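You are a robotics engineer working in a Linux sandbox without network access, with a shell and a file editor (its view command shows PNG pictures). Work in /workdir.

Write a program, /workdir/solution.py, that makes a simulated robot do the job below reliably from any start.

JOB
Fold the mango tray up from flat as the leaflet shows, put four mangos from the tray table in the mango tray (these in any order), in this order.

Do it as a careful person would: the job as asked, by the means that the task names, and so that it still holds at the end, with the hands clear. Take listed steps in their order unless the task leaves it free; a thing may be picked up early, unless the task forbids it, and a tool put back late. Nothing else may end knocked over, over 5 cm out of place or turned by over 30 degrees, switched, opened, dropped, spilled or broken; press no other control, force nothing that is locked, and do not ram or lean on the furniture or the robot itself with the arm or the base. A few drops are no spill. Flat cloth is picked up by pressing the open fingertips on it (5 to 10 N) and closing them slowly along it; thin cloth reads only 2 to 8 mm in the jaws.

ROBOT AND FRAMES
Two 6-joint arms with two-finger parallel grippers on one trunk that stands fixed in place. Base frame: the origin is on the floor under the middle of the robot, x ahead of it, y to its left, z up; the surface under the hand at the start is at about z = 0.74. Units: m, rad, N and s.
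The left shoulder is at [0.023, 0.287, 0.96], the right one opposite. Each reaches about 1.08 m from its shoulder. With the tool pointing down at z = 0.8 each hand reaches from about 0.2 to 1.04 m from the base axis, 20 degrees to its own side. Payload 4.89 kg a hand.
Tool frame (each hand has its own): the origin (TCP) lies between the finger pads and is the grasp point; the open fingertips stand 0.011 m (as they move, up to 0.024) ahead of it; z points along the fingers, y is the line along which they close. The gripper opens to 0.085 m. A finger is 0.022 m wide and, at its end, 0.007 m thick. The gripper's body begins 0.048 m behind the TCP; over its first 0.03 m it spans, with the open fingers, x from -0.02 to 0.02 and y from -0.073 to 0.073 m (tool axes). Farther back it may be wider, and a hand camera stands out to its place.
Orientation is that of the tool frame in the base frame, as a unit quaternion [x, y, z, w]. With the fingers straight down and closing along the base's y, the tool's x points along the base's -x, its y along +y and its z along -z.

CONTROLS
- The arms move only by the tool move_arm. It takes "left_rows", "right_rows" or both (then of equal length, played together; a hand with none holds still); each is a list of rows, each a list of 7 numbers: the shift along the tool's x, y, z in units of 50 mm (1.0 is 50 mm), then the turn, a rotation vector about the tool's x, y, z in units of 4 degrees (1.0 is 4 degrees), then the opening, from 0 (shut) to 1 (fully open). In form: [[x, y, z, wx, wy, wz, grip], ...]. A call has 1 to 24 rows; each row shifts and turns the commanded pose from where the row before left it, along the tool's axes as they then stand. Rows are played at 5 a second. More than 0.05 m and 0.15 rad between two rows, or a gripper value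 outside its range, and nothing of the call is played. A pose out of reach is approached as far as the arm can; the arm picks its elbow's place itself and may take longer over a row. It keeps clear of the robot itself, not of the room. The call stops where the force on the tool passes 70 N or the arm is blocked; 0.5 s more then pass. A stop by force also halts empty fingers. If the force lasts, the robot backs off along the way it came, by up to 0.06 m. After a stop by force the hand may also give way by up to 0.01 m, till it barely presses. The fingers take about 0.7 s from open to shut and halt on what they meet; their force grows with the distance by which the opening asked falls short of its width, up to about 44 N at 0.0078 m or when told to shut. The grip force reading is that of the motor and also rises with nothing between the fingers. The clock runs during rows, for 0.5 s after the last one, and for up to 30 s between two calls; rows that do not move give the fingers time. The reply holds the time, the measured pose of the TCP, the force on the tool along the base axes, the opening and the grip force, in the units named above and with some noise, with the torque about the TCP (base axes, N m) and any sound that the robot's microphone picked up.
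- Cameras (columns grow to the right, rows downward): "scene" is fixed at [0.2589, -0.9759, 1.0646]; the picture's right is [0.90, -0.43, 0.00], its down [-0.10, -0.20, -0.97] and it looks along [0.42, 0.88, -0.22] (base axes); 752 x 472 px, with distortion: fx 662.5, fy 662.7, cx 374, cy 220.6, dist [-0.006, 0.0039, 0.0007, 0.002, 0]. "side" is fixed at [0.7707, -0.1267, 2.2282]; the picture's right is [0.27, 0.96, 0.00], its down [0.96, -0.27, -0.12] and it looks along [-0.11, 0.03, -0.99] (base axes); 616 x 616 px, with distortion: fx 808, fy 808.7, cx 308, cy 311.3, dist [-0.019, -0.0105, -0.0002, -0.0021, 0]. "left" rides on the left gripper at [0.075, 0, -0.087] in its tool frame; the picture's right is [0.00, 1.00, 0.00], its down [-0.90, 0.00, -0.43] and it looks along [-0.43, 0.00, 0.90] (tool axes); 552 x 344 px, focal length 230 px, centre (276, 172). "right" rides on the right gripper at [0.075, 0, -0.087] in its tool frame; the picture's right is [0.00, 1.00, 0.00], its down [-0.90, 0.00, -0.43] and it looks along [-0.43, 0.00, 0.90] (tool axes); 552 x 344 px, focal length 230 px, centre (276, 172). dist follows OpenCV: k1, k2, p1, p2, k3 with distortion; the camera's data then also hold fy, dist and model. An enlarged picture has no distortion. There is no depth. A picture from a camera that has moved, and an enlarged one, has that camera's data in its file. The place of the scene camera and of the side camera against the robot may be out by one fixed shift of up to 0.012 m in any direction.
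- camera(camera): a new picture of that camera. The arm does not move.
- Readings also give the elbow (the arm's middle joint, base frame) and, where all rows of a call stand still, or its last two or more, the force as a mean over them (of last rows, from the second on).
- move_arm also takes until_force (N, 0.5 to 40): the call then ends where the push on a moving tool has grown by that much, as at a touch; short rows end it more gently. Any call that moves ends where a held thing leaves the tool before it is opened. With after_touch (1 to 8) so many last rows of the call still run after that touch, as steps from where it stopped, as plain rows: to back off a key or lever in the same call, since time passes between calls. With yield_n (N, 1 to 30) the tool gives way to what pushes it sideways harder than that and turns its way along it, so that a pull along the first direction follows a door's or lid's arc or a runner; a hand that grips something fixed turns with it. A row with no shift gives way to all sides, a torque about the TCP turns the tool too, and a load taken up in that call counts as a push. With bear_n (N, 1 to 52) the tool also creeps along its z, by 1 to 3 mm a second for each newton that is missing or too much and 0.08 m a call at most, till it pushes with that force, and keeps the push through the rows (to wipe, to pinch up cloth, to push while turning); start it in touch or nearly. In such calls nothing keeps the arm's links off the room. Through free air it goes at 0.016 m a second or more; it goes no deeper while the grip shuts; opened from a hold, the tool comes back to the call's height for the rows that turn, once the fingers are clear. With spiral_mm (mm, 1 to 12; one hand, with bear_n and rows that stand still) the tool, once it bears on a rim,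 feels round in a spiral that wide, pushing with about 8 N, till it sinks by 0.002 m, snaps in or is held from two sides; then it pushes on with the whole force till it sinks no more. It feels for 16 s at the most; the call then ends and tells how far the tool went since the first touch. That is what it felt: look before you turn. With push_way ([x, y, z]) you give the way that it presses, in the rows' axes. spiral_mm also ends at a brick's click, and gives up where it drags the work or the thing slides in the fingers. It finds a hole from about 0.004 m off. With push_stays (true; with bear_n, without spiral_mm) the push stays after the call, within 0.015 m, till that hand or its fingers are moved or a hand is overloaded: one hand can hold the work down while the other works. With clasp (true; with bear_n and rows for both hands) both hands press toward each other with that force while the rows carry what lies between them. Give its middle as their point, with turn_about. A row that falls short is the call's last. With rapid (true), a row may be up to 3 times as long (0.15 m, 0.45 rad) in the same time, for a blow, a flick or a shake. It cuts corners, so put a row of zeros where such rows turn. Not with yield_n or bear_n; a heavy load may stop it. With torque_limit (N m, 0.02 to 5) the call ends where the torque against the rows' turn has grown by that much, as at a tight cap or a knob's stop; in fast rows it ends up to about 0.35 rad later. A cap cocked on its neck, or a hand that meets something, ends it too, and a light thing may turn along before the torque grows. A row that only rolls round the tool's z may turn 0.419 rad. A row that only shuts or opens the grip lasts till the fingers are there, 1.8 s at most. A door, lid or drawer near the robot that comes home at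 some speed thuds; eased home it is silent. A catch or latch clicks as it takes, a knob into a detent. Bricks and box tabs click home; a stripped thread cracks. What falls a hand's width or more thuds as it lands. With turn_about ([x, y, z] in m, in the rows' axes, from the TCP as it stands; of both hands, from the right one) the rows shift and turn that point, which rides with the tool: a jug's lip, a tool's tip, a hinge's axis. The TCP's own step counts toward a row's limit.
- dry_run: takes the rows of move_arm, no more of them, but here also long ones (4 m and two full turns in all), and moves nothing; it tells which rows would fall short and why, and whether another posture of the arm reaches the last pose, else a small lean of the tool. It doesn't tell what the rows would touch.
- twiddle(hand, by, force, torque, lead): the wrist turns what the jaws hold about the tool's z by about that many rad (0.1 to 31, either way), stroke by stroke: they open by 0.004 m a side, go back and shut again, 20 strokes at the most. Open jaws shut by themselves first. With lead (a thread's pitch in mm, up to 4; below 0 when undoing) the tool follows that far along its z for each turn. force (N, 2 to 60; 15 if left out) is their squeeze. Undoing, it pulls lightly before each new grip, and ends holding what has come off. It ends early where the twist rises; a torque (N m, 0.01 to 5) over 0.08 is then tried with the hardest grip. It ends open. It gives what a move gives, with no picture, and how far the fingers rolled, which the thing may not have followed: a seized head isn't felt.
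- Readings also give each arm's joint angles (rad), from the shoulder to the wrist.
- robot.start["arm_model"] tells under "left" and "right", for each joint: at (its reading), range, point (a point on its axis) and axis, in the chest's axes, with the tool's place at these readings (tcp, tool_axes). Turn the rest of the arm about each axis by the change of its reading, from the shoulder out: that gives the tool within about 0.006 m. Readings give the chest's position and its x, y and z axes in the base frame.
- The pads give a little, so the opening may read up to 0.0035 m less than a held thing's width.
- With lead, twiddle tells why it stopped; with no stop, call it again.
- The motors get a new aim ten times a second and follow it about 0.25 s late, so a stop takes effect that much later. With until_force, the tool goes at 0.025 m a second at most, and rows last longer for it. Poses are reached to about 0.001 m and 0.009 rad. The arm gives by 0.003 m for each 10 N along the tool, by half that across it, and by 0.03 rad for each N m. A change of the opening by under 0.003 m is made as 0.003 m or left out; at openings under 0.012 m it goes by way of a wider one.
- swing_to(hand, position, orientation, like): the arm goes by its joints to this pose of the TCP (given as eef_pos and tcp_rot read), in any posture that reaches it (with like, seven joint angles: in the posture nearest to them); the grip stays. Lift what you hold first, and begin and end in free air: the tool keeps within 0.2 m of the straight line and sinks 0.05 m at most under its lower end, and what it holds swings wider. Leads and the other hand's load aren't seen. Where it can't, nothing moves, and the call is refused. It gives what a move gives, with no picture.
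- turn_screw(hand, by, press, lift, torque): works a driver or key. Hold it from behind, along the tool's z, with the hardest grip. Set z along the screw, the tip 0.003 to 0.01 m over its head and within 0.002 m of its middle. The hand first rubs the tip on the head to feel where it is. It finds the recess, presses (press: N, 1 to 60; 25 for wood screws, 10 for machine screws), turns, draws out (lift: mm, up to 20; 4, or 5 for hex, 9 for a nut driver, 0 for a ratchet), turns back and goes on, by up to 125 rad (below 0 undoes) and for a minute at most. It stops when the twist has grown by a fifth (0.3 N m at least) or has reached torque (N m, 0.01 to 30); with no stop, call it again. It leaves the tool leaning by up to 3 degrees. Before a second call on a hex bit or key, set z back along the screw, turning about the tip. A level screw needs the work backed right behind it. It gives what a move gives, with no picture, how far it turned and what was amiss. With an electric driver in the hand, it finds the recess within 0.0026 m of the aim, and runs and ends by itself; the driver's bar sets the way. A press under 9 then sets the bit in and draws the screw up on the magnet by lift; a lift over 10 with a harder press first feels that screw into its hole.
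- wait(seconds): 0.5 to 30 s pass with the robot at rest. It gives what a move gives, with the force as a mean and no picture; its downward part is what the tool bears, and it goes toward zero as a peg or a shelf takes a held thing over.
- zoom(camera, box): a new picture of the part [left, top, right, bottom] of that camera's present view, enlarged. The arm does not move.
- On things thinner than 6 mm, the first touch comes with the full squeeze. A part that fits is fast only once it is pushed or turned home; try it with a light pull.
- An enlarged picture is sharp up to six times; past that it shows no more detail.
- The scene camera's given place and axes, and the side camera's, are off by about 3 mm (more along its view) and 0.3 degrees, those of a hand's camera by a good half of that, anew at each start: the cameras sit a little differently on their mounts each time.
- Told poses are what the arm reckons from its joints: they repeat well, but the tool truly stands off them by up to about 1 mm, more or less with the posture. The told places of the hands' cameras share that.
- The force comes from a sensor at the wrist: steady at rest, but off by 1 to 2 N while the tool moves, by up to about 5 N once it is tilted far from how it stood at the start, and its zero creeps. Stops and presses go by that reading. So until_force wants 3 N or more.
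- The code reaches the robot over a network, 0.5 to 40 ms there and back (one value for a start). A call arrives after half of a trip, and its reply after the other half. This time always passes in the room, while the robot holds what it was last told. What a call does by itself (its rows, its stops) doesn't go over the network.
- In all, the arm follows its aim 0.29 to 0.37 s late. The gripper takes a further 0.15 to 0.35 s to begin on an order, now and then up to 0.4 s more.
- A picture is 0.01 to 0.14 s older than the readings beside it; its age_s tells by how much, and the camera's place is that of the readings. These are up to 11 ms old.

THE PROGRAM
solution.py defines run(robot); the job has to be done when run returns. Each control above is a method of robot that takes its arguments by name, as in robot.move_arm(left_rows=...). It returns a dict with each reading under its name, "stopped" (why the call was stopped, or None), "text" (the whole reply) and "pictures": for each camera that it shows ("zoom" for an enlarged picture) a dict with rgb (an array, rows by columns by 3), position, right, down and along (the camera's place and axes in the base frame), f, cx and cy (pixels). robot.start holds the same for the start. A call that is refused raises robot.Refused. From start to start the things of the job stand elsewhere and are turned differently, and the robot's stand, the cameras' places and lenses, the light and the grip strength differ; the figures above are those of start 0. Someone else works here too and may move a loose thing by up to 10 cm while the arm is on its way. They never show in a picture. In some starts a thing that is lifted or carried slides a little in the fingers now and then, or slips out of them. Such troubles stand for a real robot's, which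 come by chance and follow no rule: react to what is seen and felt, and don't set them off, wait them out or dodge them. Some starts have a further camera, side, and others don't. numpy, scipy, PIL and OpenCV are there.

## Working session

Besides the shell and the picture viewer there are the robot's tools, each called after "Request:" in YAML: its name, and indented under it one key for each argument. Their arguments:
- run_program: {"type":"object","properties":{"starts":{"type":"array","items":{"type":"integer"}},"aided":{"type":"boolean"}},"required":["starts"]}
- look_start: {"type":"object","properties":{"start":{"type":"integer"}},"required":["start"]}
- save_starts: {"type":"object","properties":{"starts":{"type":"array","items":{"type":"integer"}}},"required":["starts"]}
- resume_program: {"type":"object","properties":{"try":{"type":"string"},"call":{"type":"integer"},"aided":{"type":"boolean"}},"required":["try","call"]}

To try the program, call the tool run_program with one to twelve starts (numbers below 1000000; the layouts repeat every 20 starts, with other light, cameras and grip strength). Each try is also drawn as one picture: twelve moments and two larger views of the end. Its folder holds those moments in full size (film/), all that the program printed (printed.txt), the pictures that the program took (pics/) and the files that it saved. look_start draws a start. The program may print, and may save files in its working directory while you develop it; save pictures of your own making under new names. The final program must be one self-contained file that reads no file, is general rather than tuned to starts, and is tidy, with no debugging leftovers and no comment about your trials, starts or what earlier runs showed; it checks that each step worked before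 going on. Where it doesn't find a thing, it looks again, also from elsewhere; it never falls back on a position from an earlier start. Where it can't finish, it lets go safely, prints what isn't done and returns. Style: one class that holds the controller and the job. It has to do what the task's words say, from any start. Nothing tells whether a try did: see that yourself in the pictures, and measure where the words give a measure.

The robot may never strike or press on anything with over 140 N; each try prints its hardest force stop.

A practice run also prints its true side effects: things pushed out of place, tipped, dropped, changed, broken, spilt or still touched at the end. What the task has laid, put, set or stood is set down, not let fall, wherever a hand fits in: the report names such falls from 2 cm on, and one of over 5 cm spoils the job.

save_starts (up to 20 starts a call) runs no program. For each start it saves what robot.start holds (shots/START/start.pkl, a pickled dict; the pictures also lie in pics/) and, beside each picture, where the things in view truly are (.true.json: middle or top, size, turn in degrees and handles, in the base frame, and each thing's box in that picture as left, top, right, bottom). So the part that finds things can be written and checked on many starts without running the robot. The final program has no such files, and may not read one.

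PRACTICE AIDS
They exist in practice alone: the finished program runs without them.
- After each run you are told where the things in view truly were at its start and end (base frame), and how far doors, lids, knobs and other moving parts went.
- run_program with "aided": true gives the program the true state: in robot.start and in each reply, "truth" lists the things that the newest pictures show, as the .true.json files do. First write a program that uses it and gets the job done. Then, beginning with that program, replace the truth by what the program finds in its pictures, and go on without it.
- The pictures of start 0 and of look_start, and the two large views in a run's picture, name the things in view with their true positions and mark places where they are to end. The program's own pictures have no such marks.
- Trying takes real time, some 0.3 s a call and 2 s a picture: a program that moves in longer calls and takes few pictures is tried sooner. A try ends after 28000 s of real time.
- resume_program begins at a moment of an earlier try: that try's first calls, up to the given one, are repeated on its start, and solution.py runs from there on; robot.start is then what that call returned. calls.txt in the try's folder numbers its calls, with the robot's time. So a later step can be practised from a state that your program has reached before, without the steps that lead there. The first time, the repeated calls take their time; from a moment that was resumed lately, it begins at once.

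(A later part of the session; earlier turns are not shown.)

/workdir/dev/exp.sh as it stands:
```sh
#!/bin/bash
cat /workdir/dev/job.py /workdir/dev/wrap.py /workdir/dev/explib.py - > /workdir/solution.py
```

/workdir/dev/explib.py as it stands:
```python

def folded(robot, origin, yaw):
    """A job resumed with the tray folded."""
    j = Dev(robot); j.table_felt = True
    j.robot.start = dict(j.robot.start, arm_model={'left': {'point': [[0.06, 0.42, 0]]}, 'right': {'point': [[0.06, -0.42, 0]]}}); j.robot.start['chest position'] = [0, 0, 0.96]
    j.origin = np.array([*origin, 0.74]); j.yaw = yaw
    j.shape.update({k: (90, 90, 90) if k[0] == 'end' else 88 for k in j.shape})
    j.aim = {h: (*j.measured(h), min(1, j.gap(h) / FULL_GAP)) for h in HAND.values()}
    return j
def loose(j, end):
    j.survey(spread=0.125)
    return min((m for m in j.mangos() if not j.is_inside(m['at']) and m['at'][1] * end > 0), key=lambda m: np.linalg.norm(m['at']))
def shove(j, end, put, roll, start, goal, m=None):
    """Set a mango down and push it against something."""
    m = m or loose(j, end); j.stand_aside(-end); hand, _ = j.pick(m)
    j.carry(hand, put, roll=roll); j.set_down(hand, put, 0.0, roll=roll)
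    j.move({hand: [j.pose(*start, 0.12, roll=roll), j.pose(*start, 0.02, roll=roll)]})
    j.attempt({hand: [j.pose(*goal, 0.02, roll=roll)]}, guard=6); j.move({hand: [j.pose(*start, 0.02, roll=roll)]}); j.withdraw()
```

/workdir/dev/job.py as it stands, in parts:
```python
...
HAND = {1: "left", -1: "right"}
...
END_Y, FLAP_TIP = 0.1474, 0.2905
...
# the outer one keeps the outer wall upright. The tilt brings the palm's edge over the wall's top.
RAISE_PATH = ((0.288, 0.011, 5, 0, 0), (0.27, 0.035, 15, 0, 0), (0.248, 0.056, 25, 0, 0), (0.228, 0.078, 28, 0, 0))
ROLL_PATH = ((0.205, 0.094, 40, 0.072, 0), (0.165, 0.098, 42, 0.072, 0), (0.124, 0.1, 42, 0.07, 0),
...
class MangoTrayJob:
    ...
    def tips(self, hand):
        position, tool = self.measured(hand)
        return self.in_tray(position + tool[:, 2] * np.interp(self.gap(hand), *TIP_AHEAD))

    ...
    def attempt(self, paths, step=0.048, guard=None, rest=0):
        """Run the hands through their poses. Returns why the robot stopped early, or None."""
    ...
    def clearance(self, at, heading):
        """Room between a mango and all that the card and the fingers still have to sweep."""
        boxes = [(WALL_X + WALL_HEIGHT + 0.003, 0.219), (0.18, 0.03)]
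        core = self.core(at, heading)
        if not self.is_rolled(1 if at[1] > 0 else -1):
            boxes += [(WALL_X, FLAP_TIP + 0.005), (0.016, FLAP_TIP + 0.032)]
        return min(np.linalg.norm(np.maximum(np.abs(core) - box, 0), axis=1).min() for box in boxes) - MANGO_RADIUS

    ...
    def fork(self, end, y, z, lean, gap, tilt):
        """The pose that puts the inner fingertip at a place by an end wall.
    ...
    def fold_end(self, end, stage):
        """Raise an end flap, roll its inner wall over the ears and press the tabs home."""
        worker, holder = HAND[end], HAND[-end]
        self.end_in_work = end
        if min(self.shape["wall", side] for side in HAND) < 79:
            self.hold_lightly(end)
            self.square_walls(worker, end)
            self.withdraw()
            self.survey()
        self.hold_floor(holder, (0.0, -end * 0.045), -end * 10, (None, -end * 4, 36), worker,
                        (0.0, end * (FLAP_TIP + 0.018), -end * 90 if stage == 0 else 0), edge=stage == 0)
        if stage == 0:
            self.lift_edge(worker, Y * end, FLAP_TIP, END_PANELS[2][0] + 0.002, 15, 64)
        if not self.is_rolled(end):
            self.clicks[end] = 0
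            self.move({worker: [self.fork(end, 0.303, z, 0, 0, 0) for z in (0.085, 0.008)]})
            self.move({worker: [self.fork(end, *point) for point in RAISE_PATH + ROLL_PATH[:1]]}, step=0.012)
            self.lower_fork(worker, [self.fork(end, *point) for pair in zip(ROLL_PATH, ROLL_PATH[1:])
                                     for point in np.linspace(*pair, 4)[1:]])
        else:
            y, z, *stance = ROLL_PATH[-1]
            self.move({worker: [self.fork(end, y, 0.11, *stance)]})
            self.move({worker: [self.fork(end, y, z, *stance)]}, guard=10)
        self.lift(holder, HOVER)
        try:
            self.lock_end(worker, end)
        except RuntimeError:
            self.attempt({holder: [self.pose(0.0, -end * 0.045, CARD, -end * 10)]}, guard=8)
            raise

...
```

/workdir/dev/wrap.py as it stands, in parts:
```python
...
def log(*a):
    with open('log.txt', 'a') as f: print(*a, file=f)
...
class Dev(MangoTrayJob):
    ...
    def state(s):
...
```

```bash
cd /workdir; n=$(grep -n "^fold_end" runs/049_start25/log.txt | head -1 | cut -d: -f1); sed -n "$n,\$p" runs/049_start25/log.txt | grep -v "  fit " | cut -c1-210 | head -130
```

```text
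fold_end #90 t160 1 0
hold_floor #90 t160 right (0.0, -0.045) -10 (None, -4, 36) left (0.0, 0.3085, -90)
  #91 t164 move_ n9 L[  0 309  95] F[0 0 0] g0.0/20 R[ -2 -46  95] F[-1  1  0] g0.0/16 
  look #93 ()
  confirm bw=85 fw=82 lbe=84 lfe=83 liw=-0 low=0 lwt=-0 m[ 16 378  25]@-54 m[-105 -376   25]@-1 m[-295 -294   25]@-40 m[234 341  25]@-41 rbe=86 rfe=85 row=0 tray[-4 -1  1] yaw0.1 tilt0
  #94 t168 move_ n3 L[  0 308   2] F[0 0 0] g0.0/20 R[  0 -45   9] F[ 0  0 -1] g0.0/15 
  #95 t170 move_ n4 L[  0 308   0] F[1 0 2] g0.0/20 R[  0 -45   3] F[-6  0 18] g0.0/15 
  #96 t171 move_ n2 l[ -1 308   0] F[1 0 2] g0.0/21 R[  0 -45   3] F[-8 -2 28] g0.0/16 
  #97 t172 move_ n1 l[ -1 308   0] F[1 0 2] g0.0/20 R[  0 -45   3] F[-13  -3  34] g0.0/16 
lift_edge #97 t172 left [0. 1. 0.] 0.2905 0.069 15 64
  #98 t174 move_ n4 L[ -1 301   0] F[0 6 1] g0.0/16 r[  0 -45   3] F[-13  -3  34] g0.0/16 
  #99 t174 move_ n1 L[  0 299   0] F[-1 12  5] g0.0/16 r[  2 -46   3] F[-8 -4 33] g0.0/16 
  #100 t175 move_ n1 L[  0 299   0] F[ 1 13  2] g0.0/16 r[  2 -46   3] F[-9 -4 33] g0.0/16 
  #101 t176 move_ n1 L[  0 299   0] F[ 0 15  2] g0.0/16 r[  2 -46   3] F[-9 -4 33] g0.0/16 
  #102 t181 move_ n18 L[  0 273  84] F[0 0 0] g0.0/21 r[  2 -44   3] F[-8 -4 33] g0.0/16 
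  #103 t185 move_ n13 L[  0 303   7] F[ 0  0 -1] g0.0/20 r[  2 -44   3] F[-8 -4 33] g0.0/15 
  #104 t186 move_ n14 L[  1 295  11] F[ 0  0 -1] g0.0/20 r[  3 -45   4] F[ 0 -1  4] g0.0/15 STOP stopped in row 4 (right hand): the force on the tool passed its limit at 70 N (the reading
!! fold_end: stopped in row 4 (right hand): the force on the tool passed its limit at 70 N (the readings are from after the stop); the commanded pose is now the measured one
    bw=84 fw=82 lbe=84 lfe=83 liw=22 low=0 lwt=1 m[ 16 380  25]@-54 m[-105 -374   25]@-1 m[-295 -292   25]@-40 m[234 343  25]@-41 rbe=86 rfe=85 row=0 tray[ 0 -3  1] yaw0.1 tilt0
put_back #105 t186
withdraw #105 t186
  #106 t187 move_ n4 L[  2 296 158] F[ 0  0 -1] g72.8/0 r[  3 -45   4] F[0 0 3] g0.0/15 
  #107 t189 move_ n4 l[  2 296 158] F[ 0  0 -1] g72.8/0 R[  3 -45 148] F[-1  0  0] g0.0/15 
  #108 t192 move_ n6 L[ 52 198 297] F[ 0 -1  0] g0.0/21 R[-123 -164  295] F[1 0 0] g0.0/15 
  look #110 ()
SURVEY #110 t192 stage 0 walls 88,82 o[713.  69.]/26.1 fw=82 lbe=84 lfe=83 liw=22 low=0 lwt=1 m[ 16 383  25]@-54 m[-107 -371   25]@-1 m[-297 -288   25]@-40 m[234 345  25]@-41 rbe=86 rfe=85 row=0 rwt=0 tray[-2  
   mangos [ 15 383]@-57 s0.85 c9 [-292 -290]@-46 s1.00 c124 [-105 -371]@-4 s0.98 c47 [234 343]@-34 s0.97 c118
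make_room #110 t192
fold_end #110 t192 1 0
hold_floor #110 t192 right (0.0, -0.045) -10 (None, -4, 36) left (0.0, 0.3085, -90)
  #111 t196 move_ n9 L[ -1 309  95] F[ 0 -1  0] g0.0/20 R[  0 -45  95] F[0 0 1] g0.0/15 
  look #113 ()
  confirm bw=84 fw=82 lbe=84 lfe=83 liw=22 low=0 lwt=1 m[ 13 384  25]@-54 m[-108 -370   25]@-1 m[-298 -287   25]@-40 m[232 347  25]@-41 rbe=86 rfe=85 row=0 tray[-3  1  1] yaw-0.0 tilt0
  #114 t201 move_ n3 L[  0 308   3] F[0 0 0] g0.0/21 R[  0 -45   9] F[0 0 0] g0.0/15 
  #115 t202 move_ n4 L[  0 308   0] F[0 0 0] g0.0/21 R[  1 -45   3] F[-6  0 20] g0.0/15 
  #116 t203 move_ n2 L[  0 308   0] F[-1 -1  4] g0.0/21 R[  1 -45   3] F[-8 -2 28] g0.0/16 
  #117 t204 move_ n1 l[  0 308   0] F[-1 -1  3] g0.0/21 R[  1 -45   3] F[-9 -2 32] g0.0/16 
  #118 t205 move_ n1 l[  0 308   0] F[-1 -1  3] g0.0/21 R[  1 -45   3] F[-12  -5  36] g0.0/16 
lift_edge #118 t205 left [0. 1. 0.] 0.2905 0.069 15 64
  #119 t206 move_ n4 L[ -1 300   0] F[1 2 4] g0.0/21 r[  1 -45   3] F[-12  -5  36] g0.0/16 
  #120 t207 move_ n1 L[ -1 298   0] F[1 9 3] g0.0/16 r[  1 -45   3] F[-12  -5  36] g0.0/16 
  #121 t208 move_ n1 L[  0 297   1] F[-2 14  5] g0.0/16 r[  1 -45   3] F[-11  -6  36] g0.0/16 
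  #122 t209 move_ n1 L[ -1 297   2] F[-1 13  5] g0.0/16 r[  1 -45   3] F[-11  -5  36] g0.0/16 
  #123 t210 move_ n1 L[ -1 297   2] F[-2 16  7] g0.0/16 r[  1 -45   3] F[-11  -6  35] g0.0/16 
  #124 t211 move_ n1 L[ -1 296   3] F[ 0 12  5] g0.0/16 r[  1 -45   3] F[-11  -6  36] g0.0/15 
  #125 t216 move_ n18 L[  0 273  86] F[ 0 -1  0] g0.0/21 r[  1 -39   3] F[-11  -5  36] g0.0/16 
  #126 t219 move_ n13 L[  0 303   8] F[0 2 1] g0.0/21 r[  1 -39   3] F[-10  -5  36] g0.0/16 
  #127 t220 move_ n14 L[  2 297  10] F[ 0  0 -1] g0.0/21 r[  4 -42   4] F[ 0 -1  3] g0.0/15 STOP stopped in row 4 (right hand): the force on the tool passed its limit at 70 N (the reading
!! fold_end: stopped in row 4 (right hand): the force on the tool passed its limit at 70 N (the readings are from after the stop); the commanded pose is now the measured one
    bw=84 fw=82 lbe=84 lfe=83 liw=13 low=0 lwt=-2 m[ 13 390  25]@-54 m[-108 -364   25]@-1 m[-298 -281   25]@-40 m[232 352  25]@-41 rbe=86 rfe=85 row=0 tray[-1  0  1] yaw-0.0 tilt0
put_back #128 t220
withdraw #128 t220
  #129 t222 move_ n4 L[  1 298 158] F[ 0  0 -1] g72.4/0 r[  4 -42   4] F[ 0 -1  3] g0.0/15 
  #130 t224 move_ n4 l[  1 298 158] F[ 0  0 -1] g72.4/0 R[  4 -43 149] F[0 0 0] g0.0/15 
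  #131 t226 move_ n6 L[ 51 198 296] F[ 1 -1 -1] g0.0/19 R[-124 -163  295] F[0 0 0] g0.0/15 
  look #133 ()
SURVEY #133 t226 stage 0 walls 88,82 o[718.  65.]/26.5 fw=82 lbe=84 lfe=83 liw=16 low=0 lwt=-2 m[ 16 388  25]@-54 m[-112 -364   25]@-1 m[-302 -280   25]@-40 m[234 349  25]@-41 rbe=86 rfe=85 row=0 rwt=0 tray[-2 
   mangos [ 17 387]@-65 s0.80 c11 [-296 -283]@-46 s1.00 c124 [-110 -365]@-5 s0.98 c42 [234 347]@-35 s0.96 c120
make_room #133 t226
fold_end #133 t226 1 0
hold_floor #133 t226 right (0.0, -0.045) -10 (None, -4, 36) left (0.0, 0.3085, -90)
  #134 t230 move_ n9 L[  1 308  96] F[0 0 0] g0.0/19 R[  0 -46  95] F[0 0 0] g0.0/15 
  look #136 ()
  confirm bw=84 fw=82 lbe=84 lfe=83 liw=16 low=0 lwt=-2 m[ 13 391  25]@-54 m[-113 -362   25]@-1 m[-303 -279   25]@-40 m[231 352  25]@-41 rbe=86 rfe=85 row=0 tray[-4  1  1] yaw-0.3 tilt0
  #137 t235 move_ n3 L[  0 309   3] F[ 1  0 -1] g0.0/19 R[  0 -46   9] F[-1  0  0] g0.0/15 
  #138 t237 move_ n4 L[  0 309   0] F[0 0 2] g0.0/19 R[  0 -46   3] F[-5  1 17] g0.0/15 
  #139 t238 move_ n2 l[  0 309   0] F[-1  0  1] g0.0/19 R[  1 -46   3] F[-9 -4 29] g0.0/16 
  #140 t239 move_ n1 l[  0 309   0] F[-1  0  2] g0.0/19 R[  1 -46   3] F[-11  -4  33] g0.0/16 
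  #141 t240 move_ n1 l[  0 309   0] F[-1  0  1] g0.0/19 R[  1 -46   3] F[-12  -4  35] g0.0/15 
lift_edge #141 t240 left [0. 1. 0.] 0.2905 0.069 15 64
  #142 t241 move_ n4 L[ -1 301   0] F[-1  9  2] g0.0/16 r[  1 -46   3] F[-12  -4  34] g0.0/16 
  #143 t242 move_ n1 L[ -1 301   0] F[-1 13  3] g0.0/16 r[  1 -46   3] F[-11  -4  35] g0.0/16 
  #144 t247 move_ n18 L[ -1 273  84] F[-1  0  0] g0.0/19 r[  3 -44   3] F[-6 -3 33] g0.0/16 
  #145 t250 move_ n13 L[  0 303   8] F[-1  0  0] g0.0/19 r[  3 -44   3] F[-6 -3 33] g0.0/16 
  #146 t252 move_ n14 L[  1 297  12] F[0 1 0] g0.0/19 r[  4 -46   4] F[ 1 -1  2] g0.0/16 STOP stopped in row 4 (right hand): the force on the tool passed its limit at 70 N (the reading
!! fold_end: stopped in row 4 (right hand): the force on the tool passed its limit at 70 N (the readings are from after the stop); the commanded pose is now the measured one
    bw=84 fw=82 lbe=84 lfe=83 liw=22 low=0 lwt=1 m[ 13 391  25]@-54 m[-113 -362   25]@-1 m[-303 -278   25]@-40 m[231 352  25]@-41 rbe=86 rfe=84 row=0 tray[ 0 -2  1] yaw-0.3 tilt0
put_back #147 t252
withdraw #147 t252
  #148 t253 move_ n4 L[  1 296 158] F[-1  1  0] g71.6/0 r[  4 -46   4] F[1 0 2] g0.0/15 
  #149 t255 move_ n4 l[  1 296 158] F[-1  0  0] g71.6/0 R[  3 -46 148] F[1 0 0] g0.0/15 
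  #150 t258 move_ n6 L[ 53 198 298] F[0 0 0] g0.0/20 R[-124 -162  294] F[2 0 1] g0.0/14 
  look #152 ()
SURVEY #152 t258 stage 0 walls 88,82 o[724.  61.]/26.3 fw=82 lbe=84 lfe=83 liw=22 low=0 lwt=0 m[ 11 395  25]@-54 m[-115 -358   25]@-1 m[-304 -274   25]@-40 m[229 357  25]@-41 rbe=86 rfe=84 row=0 rwt=0 tray[-2  
   mangos [-299 -277]@-47 s1.00 c124 [ 13 393]@-71 s0.77 c15 [-112 -358]@-5 s0.98 c36 [229 355]@-33 s0.97 c118
make_room #152 t258
fold_end #152 t258 1 0
hold_floor #152 t258 right (0.0, -0.045) -10 (None, -4, 36) left (0.0, 0.3085, -90)
  #153 t261 move_ n9 L[  2 308  95] F[-1  0  0] g0.0/20 R[ -1 -45  95] F[ 1 -1  0] g0.0/15 
  look #155 ()
  confirm bw=84 fw=82 lbe=84 lfe=83 liw=22 low=0 lwt=0 m[  8 398  25]@-54 m[-115 -356   25]@-1 m[-305 -273   25]@-40 m[226 360  25]@-41 rbe=86 rfe=84 row=0 tray[-3  2  1] yaw-0.1 tilt0
  #156 t266 move_ n3 L[  0 309   3] F[-1  0  1] g0.0/20 R[  0 -45   9] F[ 0 -1  0] g0.0/14 
  #157 t268 move_ n4 L[  0 309   0] F[1 0 3] g0.0/19 R[  0 -45   3] F[-6  1 17] g0.0/15 
  #158 t269 move_ n2 l[ -1 309   0] F[1 0 2] g0.0/20 R[  1 -45   3] F[-10  -2  27] g0.0/16 
  #159 t270 move_ n1 l[ -1 309   0] F[1 0 2] g0.0/20 R[  1 -45   3] F[-12  -4  33] g0.0/16 
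  #160 t271 move_ n1 l[ -1 309   0] F[1 0 1] g0.0/20 R[  1 -45   3] F[-12  -4  35] g0.0/16 
lift_edge #160 t271 left [0. 1. 0.] 0.2905 0.069 15 64
  #161 t272 move_ n4 L[ -1 300   0] F[0 5 1] g0.0/16 r[  1 -45   3] F[-12  -4  35] g0.0/16 
  #162 t273 move_ n1 L[ -1 299   0] F[-2 15  5] g0.0/16 r[  1 -45   3] F[-11  -4  35] g0.0/16 
  #163 t274 move_ n1 L[ -1 299   1] F[ 0 12  4] g0.0/16 r[  1 -45   3] F[-11  -4  35] g0.0/16 
  #164 t275 move_ n1 L[ -1 299   1] F[-2 15  5] g0.0/16 r[  1 -45   3] F[-12  -4  35] g0.0/17 
  #165 t276 move_ n1 L[ -1 299   2] F[-1 12  4] g0.0/16 r[  1 -45   3] F[-11  -4  35] g0.0/16 
  #166 t276 move_ n1 L[ -1 298   3] F[-3 15  6] g0.0/16 r[  1 -45   3] F[-11  -4  34] g0.0/16 
  #167 t282 move_ n18 L[  0 273  85] F[0 0 0] g0.0/20 r[  1 -41   3] F[-10  -4  35] g0.0/16 
  #168 t285 move_ n13 L[  1 306   7] F[ 0 12  3] g0.0/20 r[  2 -41   3] F[-10  -5  35] g0.0/16 
  #169 t289 move_ n14 L[-20 232  70] F[ 0  2 -1] g72.0/0 r[  5 -45   3] F[ -1 -11  32] g0.0/16 
lower_fork #169 t289 left
  #170 t296 move_ n24 L[-20 134  19] F[1 0 1] g31.2/0 r[  5 -45   3] F[  0 -11  32] g0.0/17 
  #171 t297 move_ n3 l[-20 133  19] F[2 0 1] g31.2/0 R[  5 -44  95] F[0 0 0] g0.0/15 
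lock_end #171 t297 left 1
  #172 t299 move_ n3 L[-20 133  18] F[2 0 1] g2.8/21 r[  5 -45  95] F[ 0  0 -1] g0.0/15 
!! lock_end: the end wall is not between the jaws
    bw=84 fw=81 lbe=90 lfe=91 liw=60 low=0 lwt=-0 m[  8 401  25]@-54 m[-115 -352   25]@-1 m[-305 -269   25]@-40 m[226 363  25]@-41 rbe=85 rfe=84 row=0 tray[  1 -11   2] yaw0.9 tilt0
  #174 t303 move_ n2 l[-20 133  18] F[2 0 1] g2.8/21 R[  1 -45   4] F[0 1 0] g0.0/15 
put_back #174 t303
withdraw #174 t303
  #175 t305 move_ n3 L[-19 133  20] F[1 0 1] g44.8/0 r[  1 -45   4] F[1 1 1] g0.0/15 
  #176 t306 move_ n4 L[-19 133 150] F[ 2 -1  1] g44.8/0 r[  0 -45   4] F[0 1 1] g0.0/15 
  #177 t308 move_ n4 l[-19 133 150] F[ 2 -1  1] g44.8/0 R[  0 -46 151] F[1 1 0] g0.0/15 
  #178 t310 move_ n6 L[ 51 197 296] F[ 0  0 -1] g0.0/19 R[-125 -163  296] F[ 2  0 -1] g0.0/15 
  look #180 ()
SURVEY #180 t310 stage 2 walls 86,82 o[735.  45.]/27.0 fw=81 lbe=84 lfe=83 liw=60 low=0 lwt=-0 m[ 13 414  25]@-55 m[-122 -338   25]@-2 m[-310 -252   25]@-41 m[231 373  25]@-42 rbe=85 rfe=84 row=0 rwt=-0 tray[-1
   mangos [-303 -256]@-52 s0.94 c120 [-119 -338]@-6 s0.98 c17 [230 371]@-33 s0.96 c129 [ 18 409]@-98 s0.67 c29
make_room #180 t310
fold_end #180 t310 1 2
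hold_floor #180 t310 right (0.0, -0.045) -10 (None, -4, 36) left (0.0, 0.3085, 0)
  #181 t313 move_ n7 L[  0 308  96] F[0 0 0] g0.0/20 R[  0 -45  94] F[ 0  1 -1] g0.0/15 
  look #183 ()
  confirm bw=84 fw=81 lbe=84 lfe=83 liw=60 low=0 lwt=-0 m[ 17 409  25]@-56 m[-125 -341   25]@-3 m[-313 -253   25]@-42 m[234 366  25]@-43 rbe=85 rfe=84 row=0 tray[-1 -2  1] yaw-0.5 tilt0
  #184 t318 move_ n3 l[  3 303  96] F[0 0 0] g0.0/20 R[  0 -45  10] F[ 0  0 -1] g0.0/15 
```

```bash
cd /workdir; grep -n "fit True" runs/049_start25/log.txt | sed -n '1,200p' | awk -F: '$1>160 && $1<175'; cat > dev/e9.py <<'E'
def at_flap(robot, origin, yaw, end):
    j = folded(robot, origin, yaw)
    w, h = HAND[end], HAND[-end]
    j.origin = j.origin + j.axes @ Y * (j.tips(w)[1] - end * 0.303)
    j.aim[w] = j.fork(end, 0.303, 0.008, 0, 0, 0)
    return j, w, h
def run(robot):
    j, w, h = at_flap(robot, (0.7095, 0.0725), 25.8, 1)
    path = ((0.303, 0.008, 0, 0, 0),) + RAISE_PATH
    pts = [p for a, b in zip(path, path[1:]) for p in np.linspace(a, b, 7)[1:]]
    for k, p in enumerate(pts[:15]):
        if j.attempt({w: [j.fork(1, *p)]}): break
        if k in (2, 4, 6, 9): j.robot.camera(camera='scene'); log(j.state())
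    j.robot.camera(camera='scene'); log(j.state())
E
dev/exp.sh < dev/e9.py
```

```text
161:  fit True misfit 0.105 origin [708.4  71.9 740. ] yaw 26.0
169:  fit True misfit 0.012 origin [710.  73. 740.] yaw 25.9
```

Request:
resume_program:
  try: "049_start25"
  call: 103
  aided: true

```text
start 25: the program ran to its end; ended at 198 s after 20 calls; force stops 0; side effects: shop tray is still touched; shop tray left inner is still touched; picture: runs/050_start25/film.png
truly, at the start (base frame, m): mango tray middle [0.706, 0.069, 0.741], turned -64.0 degrees; mango middle [0.78, -0.311, 0.765], turned 25.0 degrees; mango tray inside top [0.709, 0.071, 0.743], turned -64.0 degrees; mango middle [0.573, -0.32, 0.765], turned -14.0 degrees; mango middle [0.559, 0.42, 0.765], turned -28.0 degrees; mango middle [0.772, 0.482, 0.765], turned -15.0 degrees; mango tray right front ear middle [0.685, -0.14, 0.741], turned to 0.0 degrees (shut 90.0, open 0.0); mango tray left inner wall middle [0.594, 0.302, 0.741], turned to 0.0 degrees (shut 90.0, open 0.0); mango tray left wall top middle [0.61, 0.268, 0.741], turned to 0.0 degrees (shut 90.0, open 0.0); mango tray left outer wall middle [0.626, 0.234, 0.741], turned to 0.0 degrees (shut 90.0, open 0.0); mango tray front wall middle [0.606, 0.021, 0.741], turned to 0.0 degrees (shut 90.0, open 0.0); mango tray right outer wall middle [0.785, -0.095, 0.741], turned to 0.0 degrees (shut 90.0, open 0.0); mango tray left front ear middle [0.529, 0.184, 0.741], turned to 0.0 degrees (shut 90.0, open 0.0); mango tray right wall top middle [0.802, -0.129, 0.741], turned to 0.0 degrees (shut 90.0, open 0.0); mango tray right inner wall middle [0.818, -0.163, 0.741], turned to 0.0 degrees (shut 90.0, open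 0.0); mango tray left back ear middle [0.726, 0.279, 0.741], turned to 0.0 degrees (shut 90.0, open 0.0)
truly, at the end (base frame, m): mango tray middle [0.711, 0.069, 0.741], turned -64.0 degrees; mango middle [0.78, -0.311, 0.765], turned 25.0 degrees; mango tray inside top [0.715, 0.071, 0.743], turned -64.0 degrees; mango middle [0.573, -0.32, 0.765], turned -14.0 degrees; mango middle [0.559, 0.42, 0.765], turned -28.0 degrees; mango middle [0.772, 0.482, 0.765], turned -15.0 degrees; mango tray left inner wall middle [0.606, 0.284, 0.786], turned to 40.4 degrees (shut 90.0, open 0.0); mango tray left wall top middle [0.615, 0.266, 0.756], turned to 8.6 degrees (shut 90.0, open 0.0); mango tray back wall middle [0.783, 0.104, 0.776], turned to 84.5 degrees (shut 90.0, open 0.0); mango tray front wall middle [0.638, 0.033, 0.776], turned to 82.3 degrees (shut 90.0, open 0.0); mango tray left outer wall middle [0.631, 0.233, 0.748], turned to 10.8 degrees (shut 90.0, open 0.0); mango tray right back ear middle [0.816, -0.044, 0.778], turned to 86.2 degrees (shut 90.0, open 0.0); mango tray right front ear middle [0.734, -0.085, 0.779], turned to 84.9 degrees (shut 90.0, open 0.0); mango tray left back ear middle [0.686, 0.222, 0.778], turned to 84.1 degrees (shut 90.0, open 0.0); mango tray left front ear middle [0.604, 0.182, 0.779], turned to 82.9 degrees (shut 90.0, open 0.0); mango tray right outer wall middle [0.791, -0.096, 0.742], turned to 0.1 degrees (shut 90.0, open 0.0)
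truly, parts that move: mango tray right front ear turns from 90 (shut) to 0 (open) degrees: 0 at the start, -74.6 to 85.2 on the way, 84.9 at the end; mango tray left inner wall turns from 90 (shut) to 0 (open) degrees: 0 at the start, 0 to 40.4 on the way, 40.4 at the end; mango tray left wall top turns from 90 (shut) to 0 (open) degrees: 0 at the start, -0.5 to 8.6 on the way, 8.6 at the end; mango tray left outer wall turns from 90 (shut) to 0 (open) degrees: 0 at the start, 0 to 10.8 on the way, 10.8 at the end; mango tray front wall turns from 90 (shut) to 0 (open) degrees: 0 at the start, 0 to 161.2 on the way, 82.3 at the end; mango tray right outer wall turns from 90 (shut) to 0 (open) degrees: 0 at the start, 0 to 0.1 on the way, 0.1 at the end; mango tray left front ear turns from 90 (shut) to 0 (open) degrees: 0 at the start, -74.6 to 83.1 on the way, 82.9 at the end; mango tray right wall top turns from 90 (shut) to 0 (open) degrees: 0 at the start, 0 to 0.2 on the way, 0.2 at the end
```

```bash
cd /workdir; cut -c1-220 runs/050_start25/log.txt
```

```text
  #1 t186 move_ n1 L[  1 300   8] F[0 0 0] g0.0/20 r[  3 -44   3] F[-9 -4 32] g0.0/16 
  #2 t186 move_ n1 L[  0 299   9] F[-2  4  1] g0.0/20 r[  3 -44   3] F[-9 -4 32] g0.0/16 
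  #3 t187 move_ n1 L[  0 298  10] F[ 0 10  3] g0.0/20 r[  3 -44   3] F[-8 -4 32] g0.0/16 
bw=85 fw=82 lbe=84 lfe=83 liw=22 low=-0 lwt=0 m[ 16 380  25]@-54 m[-103 -374   25]@-1 m[-294 -292   25]@-40 m[234 343  25]@-41 rbe=86 rfe=85 row=0 tray[-1 -1  1] yaw0.2 tilt0
  #5 t188 move_ n1 L[  0 297  11] F[-3 14  6] g0.0/20 r[  3 -44   3] F[-8 -4 31] g0.0/16 
  #6 t189 move_ n1 L[  0 296  13] F[-3 19  8] g0.0/20 r[  3 -44   3] F[-5 -4 31] g0.0/16 
bw=85 fw=82 lbe=84 lfe=83 liw=25 low=-0 lwt=0 m[ 16 380  25]@-54 m[-103 -374   25]@-1 m[-294 -292   25]@-40 m[234 343  25]@-41 rbe=86 rfe=85 row=0 tray[-1 -1  1] yaw0.2 tilt0
  #8 t190 move_ n1 L[  1 294  13] F[-2 22  9] g0.0/20 r[  4 -45   3] F[-3 -6 30] g0.0/16 
  #9 t191 move_ n1 L[  1 285  15] F[-1  4  2] g0.0/20 r[  4 -45   3] F[-3 -5 31] g0.0/16 
bw=84 fw=82 lbe=84 lfe=83 liw=34 low=-0 lwt=4 m[ 16 380  25]@-54 m[-103 -374   25]@-1 m[-294 -292   25]@-40 m[234 343  25]@-41 rbe=86 rfe=85 row=0 tray[ 0 -2  1] yaw0.2 tilt0
  #11 t192 move_ n1 L[  1 282  19] F[1 3 0] g0.0/20 r[  4 -45   3] F[-4 -6 31] g0.0/16 
  #12 t193 move_ n1 L[  0 278  23] F[-1  2  0] g0.0/20 r[  4 -45   3] F[-3 -5 31] g0.0/16 
  #13 t194 move_ n1 L[  1 276  27] F[0 2 0] g0.0/20 r[  4 -45   3] F[-3 -6 31] g0.0/16 
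bw=84 fw=82 lbe=84 lfe=83 liw=37 low=4 lwt=7 m[ 16 380  25]@-54 m[-103 -374   25]@-1 m[-294 -292   25]@-40 m[234 343  25]@-41 rbe=86 rfe=85 row=0 tray[ 0 -2  1] yaw0.2 tilt0
  #15 t195 move_ n1 L[  1 273  31] F[0 2 0] g0.0/21 r[  4 -45   3] F[-3 -5 31] g0.0/16 
  #16 t196 move_ n1 L[  0 269  34] F[0 2 0] g0.0/20 r[  4 -45   3] F[-3 -6 31] g0.0/16 
  #17 t196 move_ n1 L[  1 266  38] F[0 2 0] g0.0/21 r[  4 -45   3] F[-3 -5 31] g0.0/16 
  #18 t197 move_ n1 L[  1 262  41] F[0 2 0] g0.0/20 r[  4 -45   3] F[-3 -6 31] g0.0/16 
  #19 t198 move_ n1 L[  0 259  45] F[ 0  3 -1] g0.0/20 r[  4 -45   3] F[-3 -6 31] g0.0/16 
bw=84 fw=82 lbe=84 lfe=83 liw=40 low=11 lwt=9 m[ 16 380  25]@-54 m[-103 -374   25]@-1 m[-294 -292   25]@-40 m[234 343  25]@-41 rbe=86 rfe=85 row=0 tray[ 0 -2  1] yaw0.2 tilt0
```

```bash
cd /workdir; python3 - <<'E'
s=open('dev/job.py').read()
s=s.replace("RAISE_PATH = ((0.288, 0.011, 5, 0, 0), (0.27, 0.035, 15, 0, 0), (0.248,","RAISE_PATH = ((0.296, 0.008, 14, 0, 0), (0.27, 0.035, 20, 0, 0), (0.248,")
s=s.replace("self.fork(end, 0.303, z, 0, 0, 0)","self.fork(end, 0.306, z, 0, 0, 0)")
s=s.replace("(0.016, FLAP_TIP + 0.032)","(0.016, FLAP_TIP + 0.036)")
open('dev/job.py','w').write(s)
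E
dev/exp.sh < dev/e9.py; grep -n "RAISE_PATH =" solution.py
```

```text
46:RAISE_PATH = ((0.296, 0.008, 14, 0, 0), (0.27, 0.035, 20, 0, 0), (0.248, 0.056, 25, 0, 0), (0.228, 0.078, 28, 0, 0))
```

Request:
resume_program:
  try: "049_start25"
  call: 103
  aided: true

```text
start 25: the program ran to its end; ended at 198 s after 20 calls; force stops 0; side effects: shop tray is still touched; shop tray left inner is still touched; picture: runs/051_start25/film.png
truly, at the start (base frame, m): mango tray middle [0.706, 0.069, 0.741], turned -64.0 degrees; mango middle [0.78, -0.311, 0.765], turned 25.0 degrees; mango tray inside top [0.709, 0.071, 0.743], turned -64.0 degrees; mango middle [0.573, -0.32, 0.765], turned -14.0 degrees; mango middle [0.559, 0.42, 0.765], turned -28.0 degrees; mango middle [0.772, 0.482, 0.765], turned -15.0 degrees; mango tray right front ear middle [0.685, -0.14, 0.741], turned to 0.0 degrees (shut 90.0, open 0.0); mango tray left inner wall middle [0.594, 0.302, 0.741], turned to 0.0 degrees (shut 90.0, open 0.0); mango tray left wall top middle [0.61, 0.268, 0.741], turned to 0.0 degrees (shut 90.0, open 0.0); mango tray left outer wall middle [0.626, 0.234, 0.741], turned to 0.0 degrees (shut 90.0, open 0.0); mango tray front wall middle [0.606, 0.021, 0.741], turned to 0.0 degrees (shut 90.0, open 0.0); mango tray right outer wall middle [0.785, -0.095, 0.741], turned to 0.0 degrees (shut 90.0, open 0.0); mango tray left front ear middle [0.529, 0.184, 0.741], turned to 0.0 degrees (shut 90.0, open 0.0); mango tray right wall top middle [0.802, -0.129, 0.741], turned to 0.0 degrees (shut 90.0, open 0.0); mango tray right inner wall middle [0.818, -0.163, 0.741], turned to 0.0 degrees (shut 90.0, open 0.0); mango tray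 left back ear middle [0.726, 0.279, 0.741], turned to 0.0 degrees (shut 90.0, open 0.0)
truly, at the end (base frame, m): mango tray middle [0.71, 0.07, 0.741], turned -64.0 degrees; mango middle [0.78, -0.311, 0.765], turned 25.0 degrees; mango tray inside top [0.713, 0.072, 0.743], turned -64.0 degrees; mango middle [0.573, -0.32, 0.765], turned -14.0 degrees; mango middle [0.559, 0.42, 0.765], turned -28.0 degrees; mango middle [0.772, 0.482, 0.765], turned -15.0 degrees; mango tray left inner wall middle [0.604, 0.285, 0.785], turned to 41.7 degrees (shut 90.0, open 0.0); mango tray left wall top middle [0.613, 0.267, 0.754], turned to 8.9 degrees (shut 90.0, open 0.0); mango tray back wall middle [0.781, 0.105, 0.776], turned to 84.5 degrees (shut 90.0, open 0.0); mango tray front wall middle [0.637, 0.034, 0.776], turned to 82.3 degrees (shut 90.0, open 0.0); mango tray left outer wall middle [0.63, 0.234, 0.747], turned to 9.7 degrees (shut 90.0, open 0.0); mango tray right back ear middle [0.815, -0.043, 0.778], turned to 86.3 degrees (shut 90.0, open 0.0); mango tray right front ear middle [0.733, -0.083, 0.779], turned to 85.0 degrees (shut 90.0, open 0.0); mango tray left back ear middle [0.685, 0.223, 0.778], turned to 84.1 degrees (shut 90.0, open 0.0); mango tray left front ear middle [0.602, 0.184, 0.779], turned to 82.9 degrees (shut 90.0, open 0.0); mango tray right outer wall middle [0.79, -0.094, 0.742], turned to 0.1 degrees (shut 90.0, open 0.0)
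truly, parts that move: mango tray right front ear turns from 90 (shut) to 0 (open) degrees: 0 at the start, 0 to 85 on the way, 85 at the end; mango tray left inner wall turns from 90 (shut) to 0 (open) degrees: 0 at the start, 0 to 41.7 on the way, 41.7 at the end; mango tray left wall top turns from 90 (shut) to 0 (open) degrees: 0 at the start, -0.5 to 8.9 on the way, 8.9 at the end; mango tray left outer wall turns from 90 (shut) to 0 (open) degrees: 0 at the start, 0 to 9.7 on the way, 9.7 at the end; mango tray front wall turns from 90 (shut) to 0 (open) degrees: 0 at the start, 0 to 82.4 on the way, 82.3 at the end; mango tray right outer wall turns from 90 (shut) to 0 (open) degrees: 0 at the start, 0 to 0.1 on the way, 0.1 at the end; mango tray left front ear turns from 90 (shut) to 0 (open) degrees: 0 at the start, 0 to 83 on the way, 82.9 at the end; mango tray right wall top turns from 90 (shut) to 0 (open) degrees: 0 at the start, 0 to 0 on the way, 0 at the end
```

```bash
cd /workdir; cut -c1-150 runs/051_start25/log.txt
```

```text
  #1 t186 move_ n1 L[  1 301   8] F[0 0 0] g0.0/20 r[  3 -44   3] F[-9 -3 32] g0.0/16 
  #2 t186 move_ n1 L[  0 300   8] F[0 1 0] g0.0/20 r[  3 -44   3] F[-8 -4 32] g0.0/16 
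  #3 t187 move_ n1 L[  0 299   7] F[0 1 0] g0.0/20 r[  3 -44   3] F[-9 -4 32] g0.0/16 
bw=85 fw=82 lbe=84 lfe=83 liw=21 low=0 lwt=-0 m[ 16 380  25]@-54 m[-103 -374   25]@-1 m[-294 -292   25]@-40 m[234 343  25]@-41 rbe=86 rfe=85 row=0 tra
  #5 t188 move_ n1 L[  0 298   8] F[0 1 0] g0.0/20 r[  3 -44   3] F[-8 -3 32] g0.0/16 
  #6 t189 move_ n1 L[  0 297   7] F[0 1 0] g0.0/20 r[  3 -44   3] F[-8 -3 32] g0.0/15 
bw=85 fw=82 lbe=84 lfe=83 liw=21 low=0 lwt=-0 m[ 16 380  25]@-54 m[-103 -374   25]@-1 m[-294 -292   25]@-40 m[234 343  25]@-41 rbe=86 rfe=85 row=0 tra
  #8 t190 move_ n1 L[  0 296   8] F[0 1 0] g0.0/20 r[  3 -44   3] F[-8 -4 32] g0.0/15 
  #9 t191 move_ n1 L[  1 292  12] F[0 4 1] g0.0/20 r[  3 -44   3] F[-8 -4 32] g0.0/16 
bw=85 fw=82 lbe=84 lfe=83 liw=26 low=0 lwt=2 m[ 16 380  25]@-54 m[-103 -374   25]@-1 m[-294 -292   25]@-40 m[234 343  25]@-41 rbe=86 rfe=85 row=0 tray
  #11 t192 move_ n1 L[  1 288  16] F[0 3 0] g0.0/20 r[  3 -44   3] F[-8 -4 31] g0.0/16 
  #12 t193 move_ n1 L[  1 283  21] F[0 3 0] g0.0/20 r[  3 -44   3] F[-8 -3 32] g0.0/16 
  #13 t194 move_ n1 L[  1 279  26] F[0 3 0] g0.0/21 r[  3 -44   3] F[-8 -3 32] g0.0/16 
bw=85 fw=82 lbe=84 lfe=83 liw=36 low=2 lwt=6 m[ 16 380  25]@-54 m[-103 -374   25]@-1 m[-294 -292   25]@-40 m[234 343  25]@-41 rbe=86 rfe=85 row=0 tray
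  #15 t195 move_ n1 L[  1 274  30] F[0 3 0] g0.0/20 r[  3 -44   3] F[-8 -3 32] g0.0/16 
  #16 t196 move_ n1 L[  1 270  35] F[-1  3  0] g0.0/20 r[  3 -44   3] F[-8 -4 32] g0.0/16 
  #17 t196 move_ n1 L[  1 267  37] F[0 3 0] g0.0/20 r[  3 -44   3] F[-8 -4 32] g0.0/16 
  #18 t197 move_ n1 L[  0 263  41] F[ 1  3 -1] g0.0/20 r[  3 -44   3] F[-8 -3 32] g0.0/16 
  #19 t198 move_ n1 L[  1 259  45] F[-1  3 -1] g0.0/21 r[  3 -44   3] F[-6 -4 31] g0.0/16 
bw=84 fw=82 lbe=84 lfe=83 liw=42 low=10 lwt=9 m[ 16 380  25]@-54 m[-103 -374   25]@-1 m[-294 -292   25]@-40 m[234 343  25]@-41 rbe=86 rfe=85 row=0 tra
```

```bash
cd /workdir; for f in $(grep -l "passed its limit" runs/04[2-9]*/log.txt runs/036*/log.txt 2>/dev/null | grep -v 049); do echo "== $f"; grep -B5 -A3 -m1 "STOP.*passed its limit" $f | cut -c1-190; done
```

```text
== runs/042_start21/log.txt
  #139 t224 move_ n4 l[ 1 45  2] F[-10   5  35] g0.0/11 R[   0 -303    0] F[  1 -13   3] g0.0/12 
  #140 t225 move_ n1 l[ 1 45  2] F[-10   5  34] g0.0/11 R[   0 -303    0] F[  1 -17   3] g0.0/11 
  #141 t226 move_ n1 l[ 1 45  2] F[-10   5  35] g0.0/11 R[   0 -302    0] F[  1 -14   2] g0.0/11 
  #142 t230 move_ n18 l[ 1 46  2] F[-9  5 34] g0.0/11 R[  -1 -273   84] F[0 0 0] g0.0/18 
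  #143 t233 move_ n13 l[ 1 46  2] F[-10   4  36] g0.0/11 R[  -1 -304    9] F[1 0 0] g0.0/16 
  #144 t234 move_ n14 l[ 2 47  3] F[-2  1  3] g0.0/17 R[   0 -294   14] F[0 0 0] g0.0/17 STOP stopped in row 4 (left hand): the force on the tool passed its limit at 70 N (the readings
!! fold_end: stopped in row 4 (left hand): the force on the tool passed its limit at 70 N (the readings are from after the stop); the commanded pose is now the measured one
    bw=88 fw=88 liw=25 low=1 lwt=1 m[  94 -383   25]@36 m[ 253 -325   25]@25 m[-211  329   25]@-22 m[-32 384  25]@1 rbe=90 rfe=90 riw=90 row=90 rwt=89 tray[-1  3  1] yaw-0.3 tilt0
put_back #145 t234
== runs/042_start214/log.txt
  #141 t238 move_ n6 L[128 149  34] F[1 1 0] g0.0/29 r[  0 -44   2] F[-5 -3 25] g0.0/29 
  #142 t243 move_ n24 L[ 40 181  34] F[0 1 0] g0.0/29 r[  1 -44   2] F[-5 -4 24] g0.0/28 
  #143 t245 move_ n2 L[ 40 180  95] F[0 0 0] g0.0/29 r[  1 -44   2] F[-4 -3 25] g0.0/28 
square_walls #143 t245 left 1
  #144 t246 move_ n4 L[111  89  56] F[0 1 0] g0.0/28 r[  1 -44   2] F[-5 -2 24] g0.0/27 
  #145 t248 move_ n9 L[91 90 56] F[-1  0  0] g0.0/28 r[  0 -44   3] F[-1  1  1] g0.0/29 STOP stopped in row 6 (right hand): the force on the tool passed its limit at 70 N (the reading
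!! square_walls: stopped in row 6 (right hand): the force on the tool passed its limit at 70 N (the readings are from after the stop); the commanded pose is now the measured one
    bw=89 fw=72 lbe=88 lfe=90 low=0 lwt=-0 m[ -34 -377   25]@17 m[-183 -317   25]@-10 m[-97 411  25]@17 m[161 279  25]@-14 rbe=86 rfe=86 row=0 rwt=0 tray[2 0 1] yaw0.9 tilt0
put_back #146 t248
== runs/043_start1000/log.txt
  #96 t163 move_ n1 l[ -1 308   0] F[0 0 2] g0.0/21 R[  0 -45   3] F[-8 -5 33] g0.0/15 
  #97 t164 move_ n1 l[ -1 308   0] F[0 0 2] g0.0/21 R[  0 -45   3] F[-9 -1 36] g0.0/16 
lift_edge #97 t164 left [0. 1. 0.] 0.2905 0.069 15 64
  #98 t166 move_ n4 L[ -1 302   0] F[0 9 3] g0.0/16 r[  1 -45   3] F[-9 -2 36] g0.0/16 
  #99 t166 move_ n1 L[ -1 302   1] F[ 0 16  3] g0.0/16 r[  1 -45   3] F[-9 -2 35] g0.0/16 
  #100 t167 move_ n18 L[ -1 300   0] F[-2  1  6] g0.0/21 r[  1 -48   4] F[-1 -1  5] g0.0/20 STOP stopped in row 2 (right hand): the force on the tool passed its limit at 70 N (the reading
!! lift_edge: stopped in row 2 (right hand): the force on the tool passed its limit at 70 N (the readings are from after the stop); the commanded pose is now the measured one
    
put_back #101 t167
== runs/036_start0/log.txt
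square_walls #79 t142 left 1
  #80 t144 move_ n4 L[112  90  55] F[0 1 0] g0.0/35 r[  0 -45   3] F[-6  0 26] g0.0/33 
  #81 t146 move_ n9 L[112  91  54] F[0 0 0] g0.0/35 r[  0 -45   3] F[-5 -1 26] g0.0/34 
  #82 t147 move_ n1 L[117  90  95] F[ 0 -1 -1] g0.0/36 r[  0 -45   3] F[-5 -1 26] g0.0/34 
  #83 t149 move_ n6 L[-110   89   55] F[ 0 -1  0] g0.0/36 r[  1 -45   3] F[-5 -1 25] g0.0/34 
  #84 t151 move_ n9 L[-87  90  54] F[0 0 0] g0.0/35 r[  2 -45   3] F[ 0 -1  3] g0.0/35 STOP stopped in row 6 (right hand): the force on the tool passed its limit at 70 N (the reading
!! square_walls: stopped in row 6 (right hand): the force on the tool passed its limit at 70 N (the readings are from after the stop); the commanded pose is now the measured one
    bw=85 fw=90 lbe=85 lfe=82 low=0 lwt=-0 m[ -1 434  25]@-22 m[ 114 -403   25]@-35 m[-116 -362   25]@-35 m[143 327  25]@35 rbe=86 rfe=86 row=0 rwt=0 tray[ 2 -2  1] yaw-0.8 tilt0
put_back #85 t151
== runs/036_start17/log.txt
  #138 t226 move_ n1 L[ 1 44  4] F[-10   5  36] g0.0/24 r[   0 -309    0] F[0 0 1] g0.0/28 
lift_edge #138 t226 right [-0. -1. -0.] 0.2905 0.069 15 64
  #139 t228 move_ n4 l[ 1 44  4] F[-10   5  35] g0.0/25 R[   0 -304    0] F[ -1 -16   2] g0.0/25 
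  #140 t233 move_ n18 l[ 1 47  4] F[-9  5 35] g0.0/25 R[   0 -273   84] F[0 0 0] g0.0/28 
  #141 t236 move_ n13 l[ 1 47  4] F[-9  5 36] g0.0/25 R[   1 -303    7] F[0 0 0] g0.0/28 
  #142 t237 move_ n14 l[ 2 47  5] F[0 1 2] g0.0/26 R[   1 -295   13] F[0 0 0] g0.0/28 STOP stopped in row 4 (left hand): the force on the tool passed its limit at 70 N (the readings
!! fold_end: stopped in row 4 (left hand): the force on the tool passed its limit at 70 N (the readings are from after the stop); the commanded pose is now the measured one
    bw=88 fw=88 liw=21 low=0 lwt=1 m[ -31 -388   25]@51 m[ 154 -342   25]@-3 m[-146  360   25]@9 m[136 308  25]@40 rbe=90 rfe=90 riw=88 row=90 rwt=92 tray[0 3 1] yaw0.2 tilt0
put_back #143 t237
```

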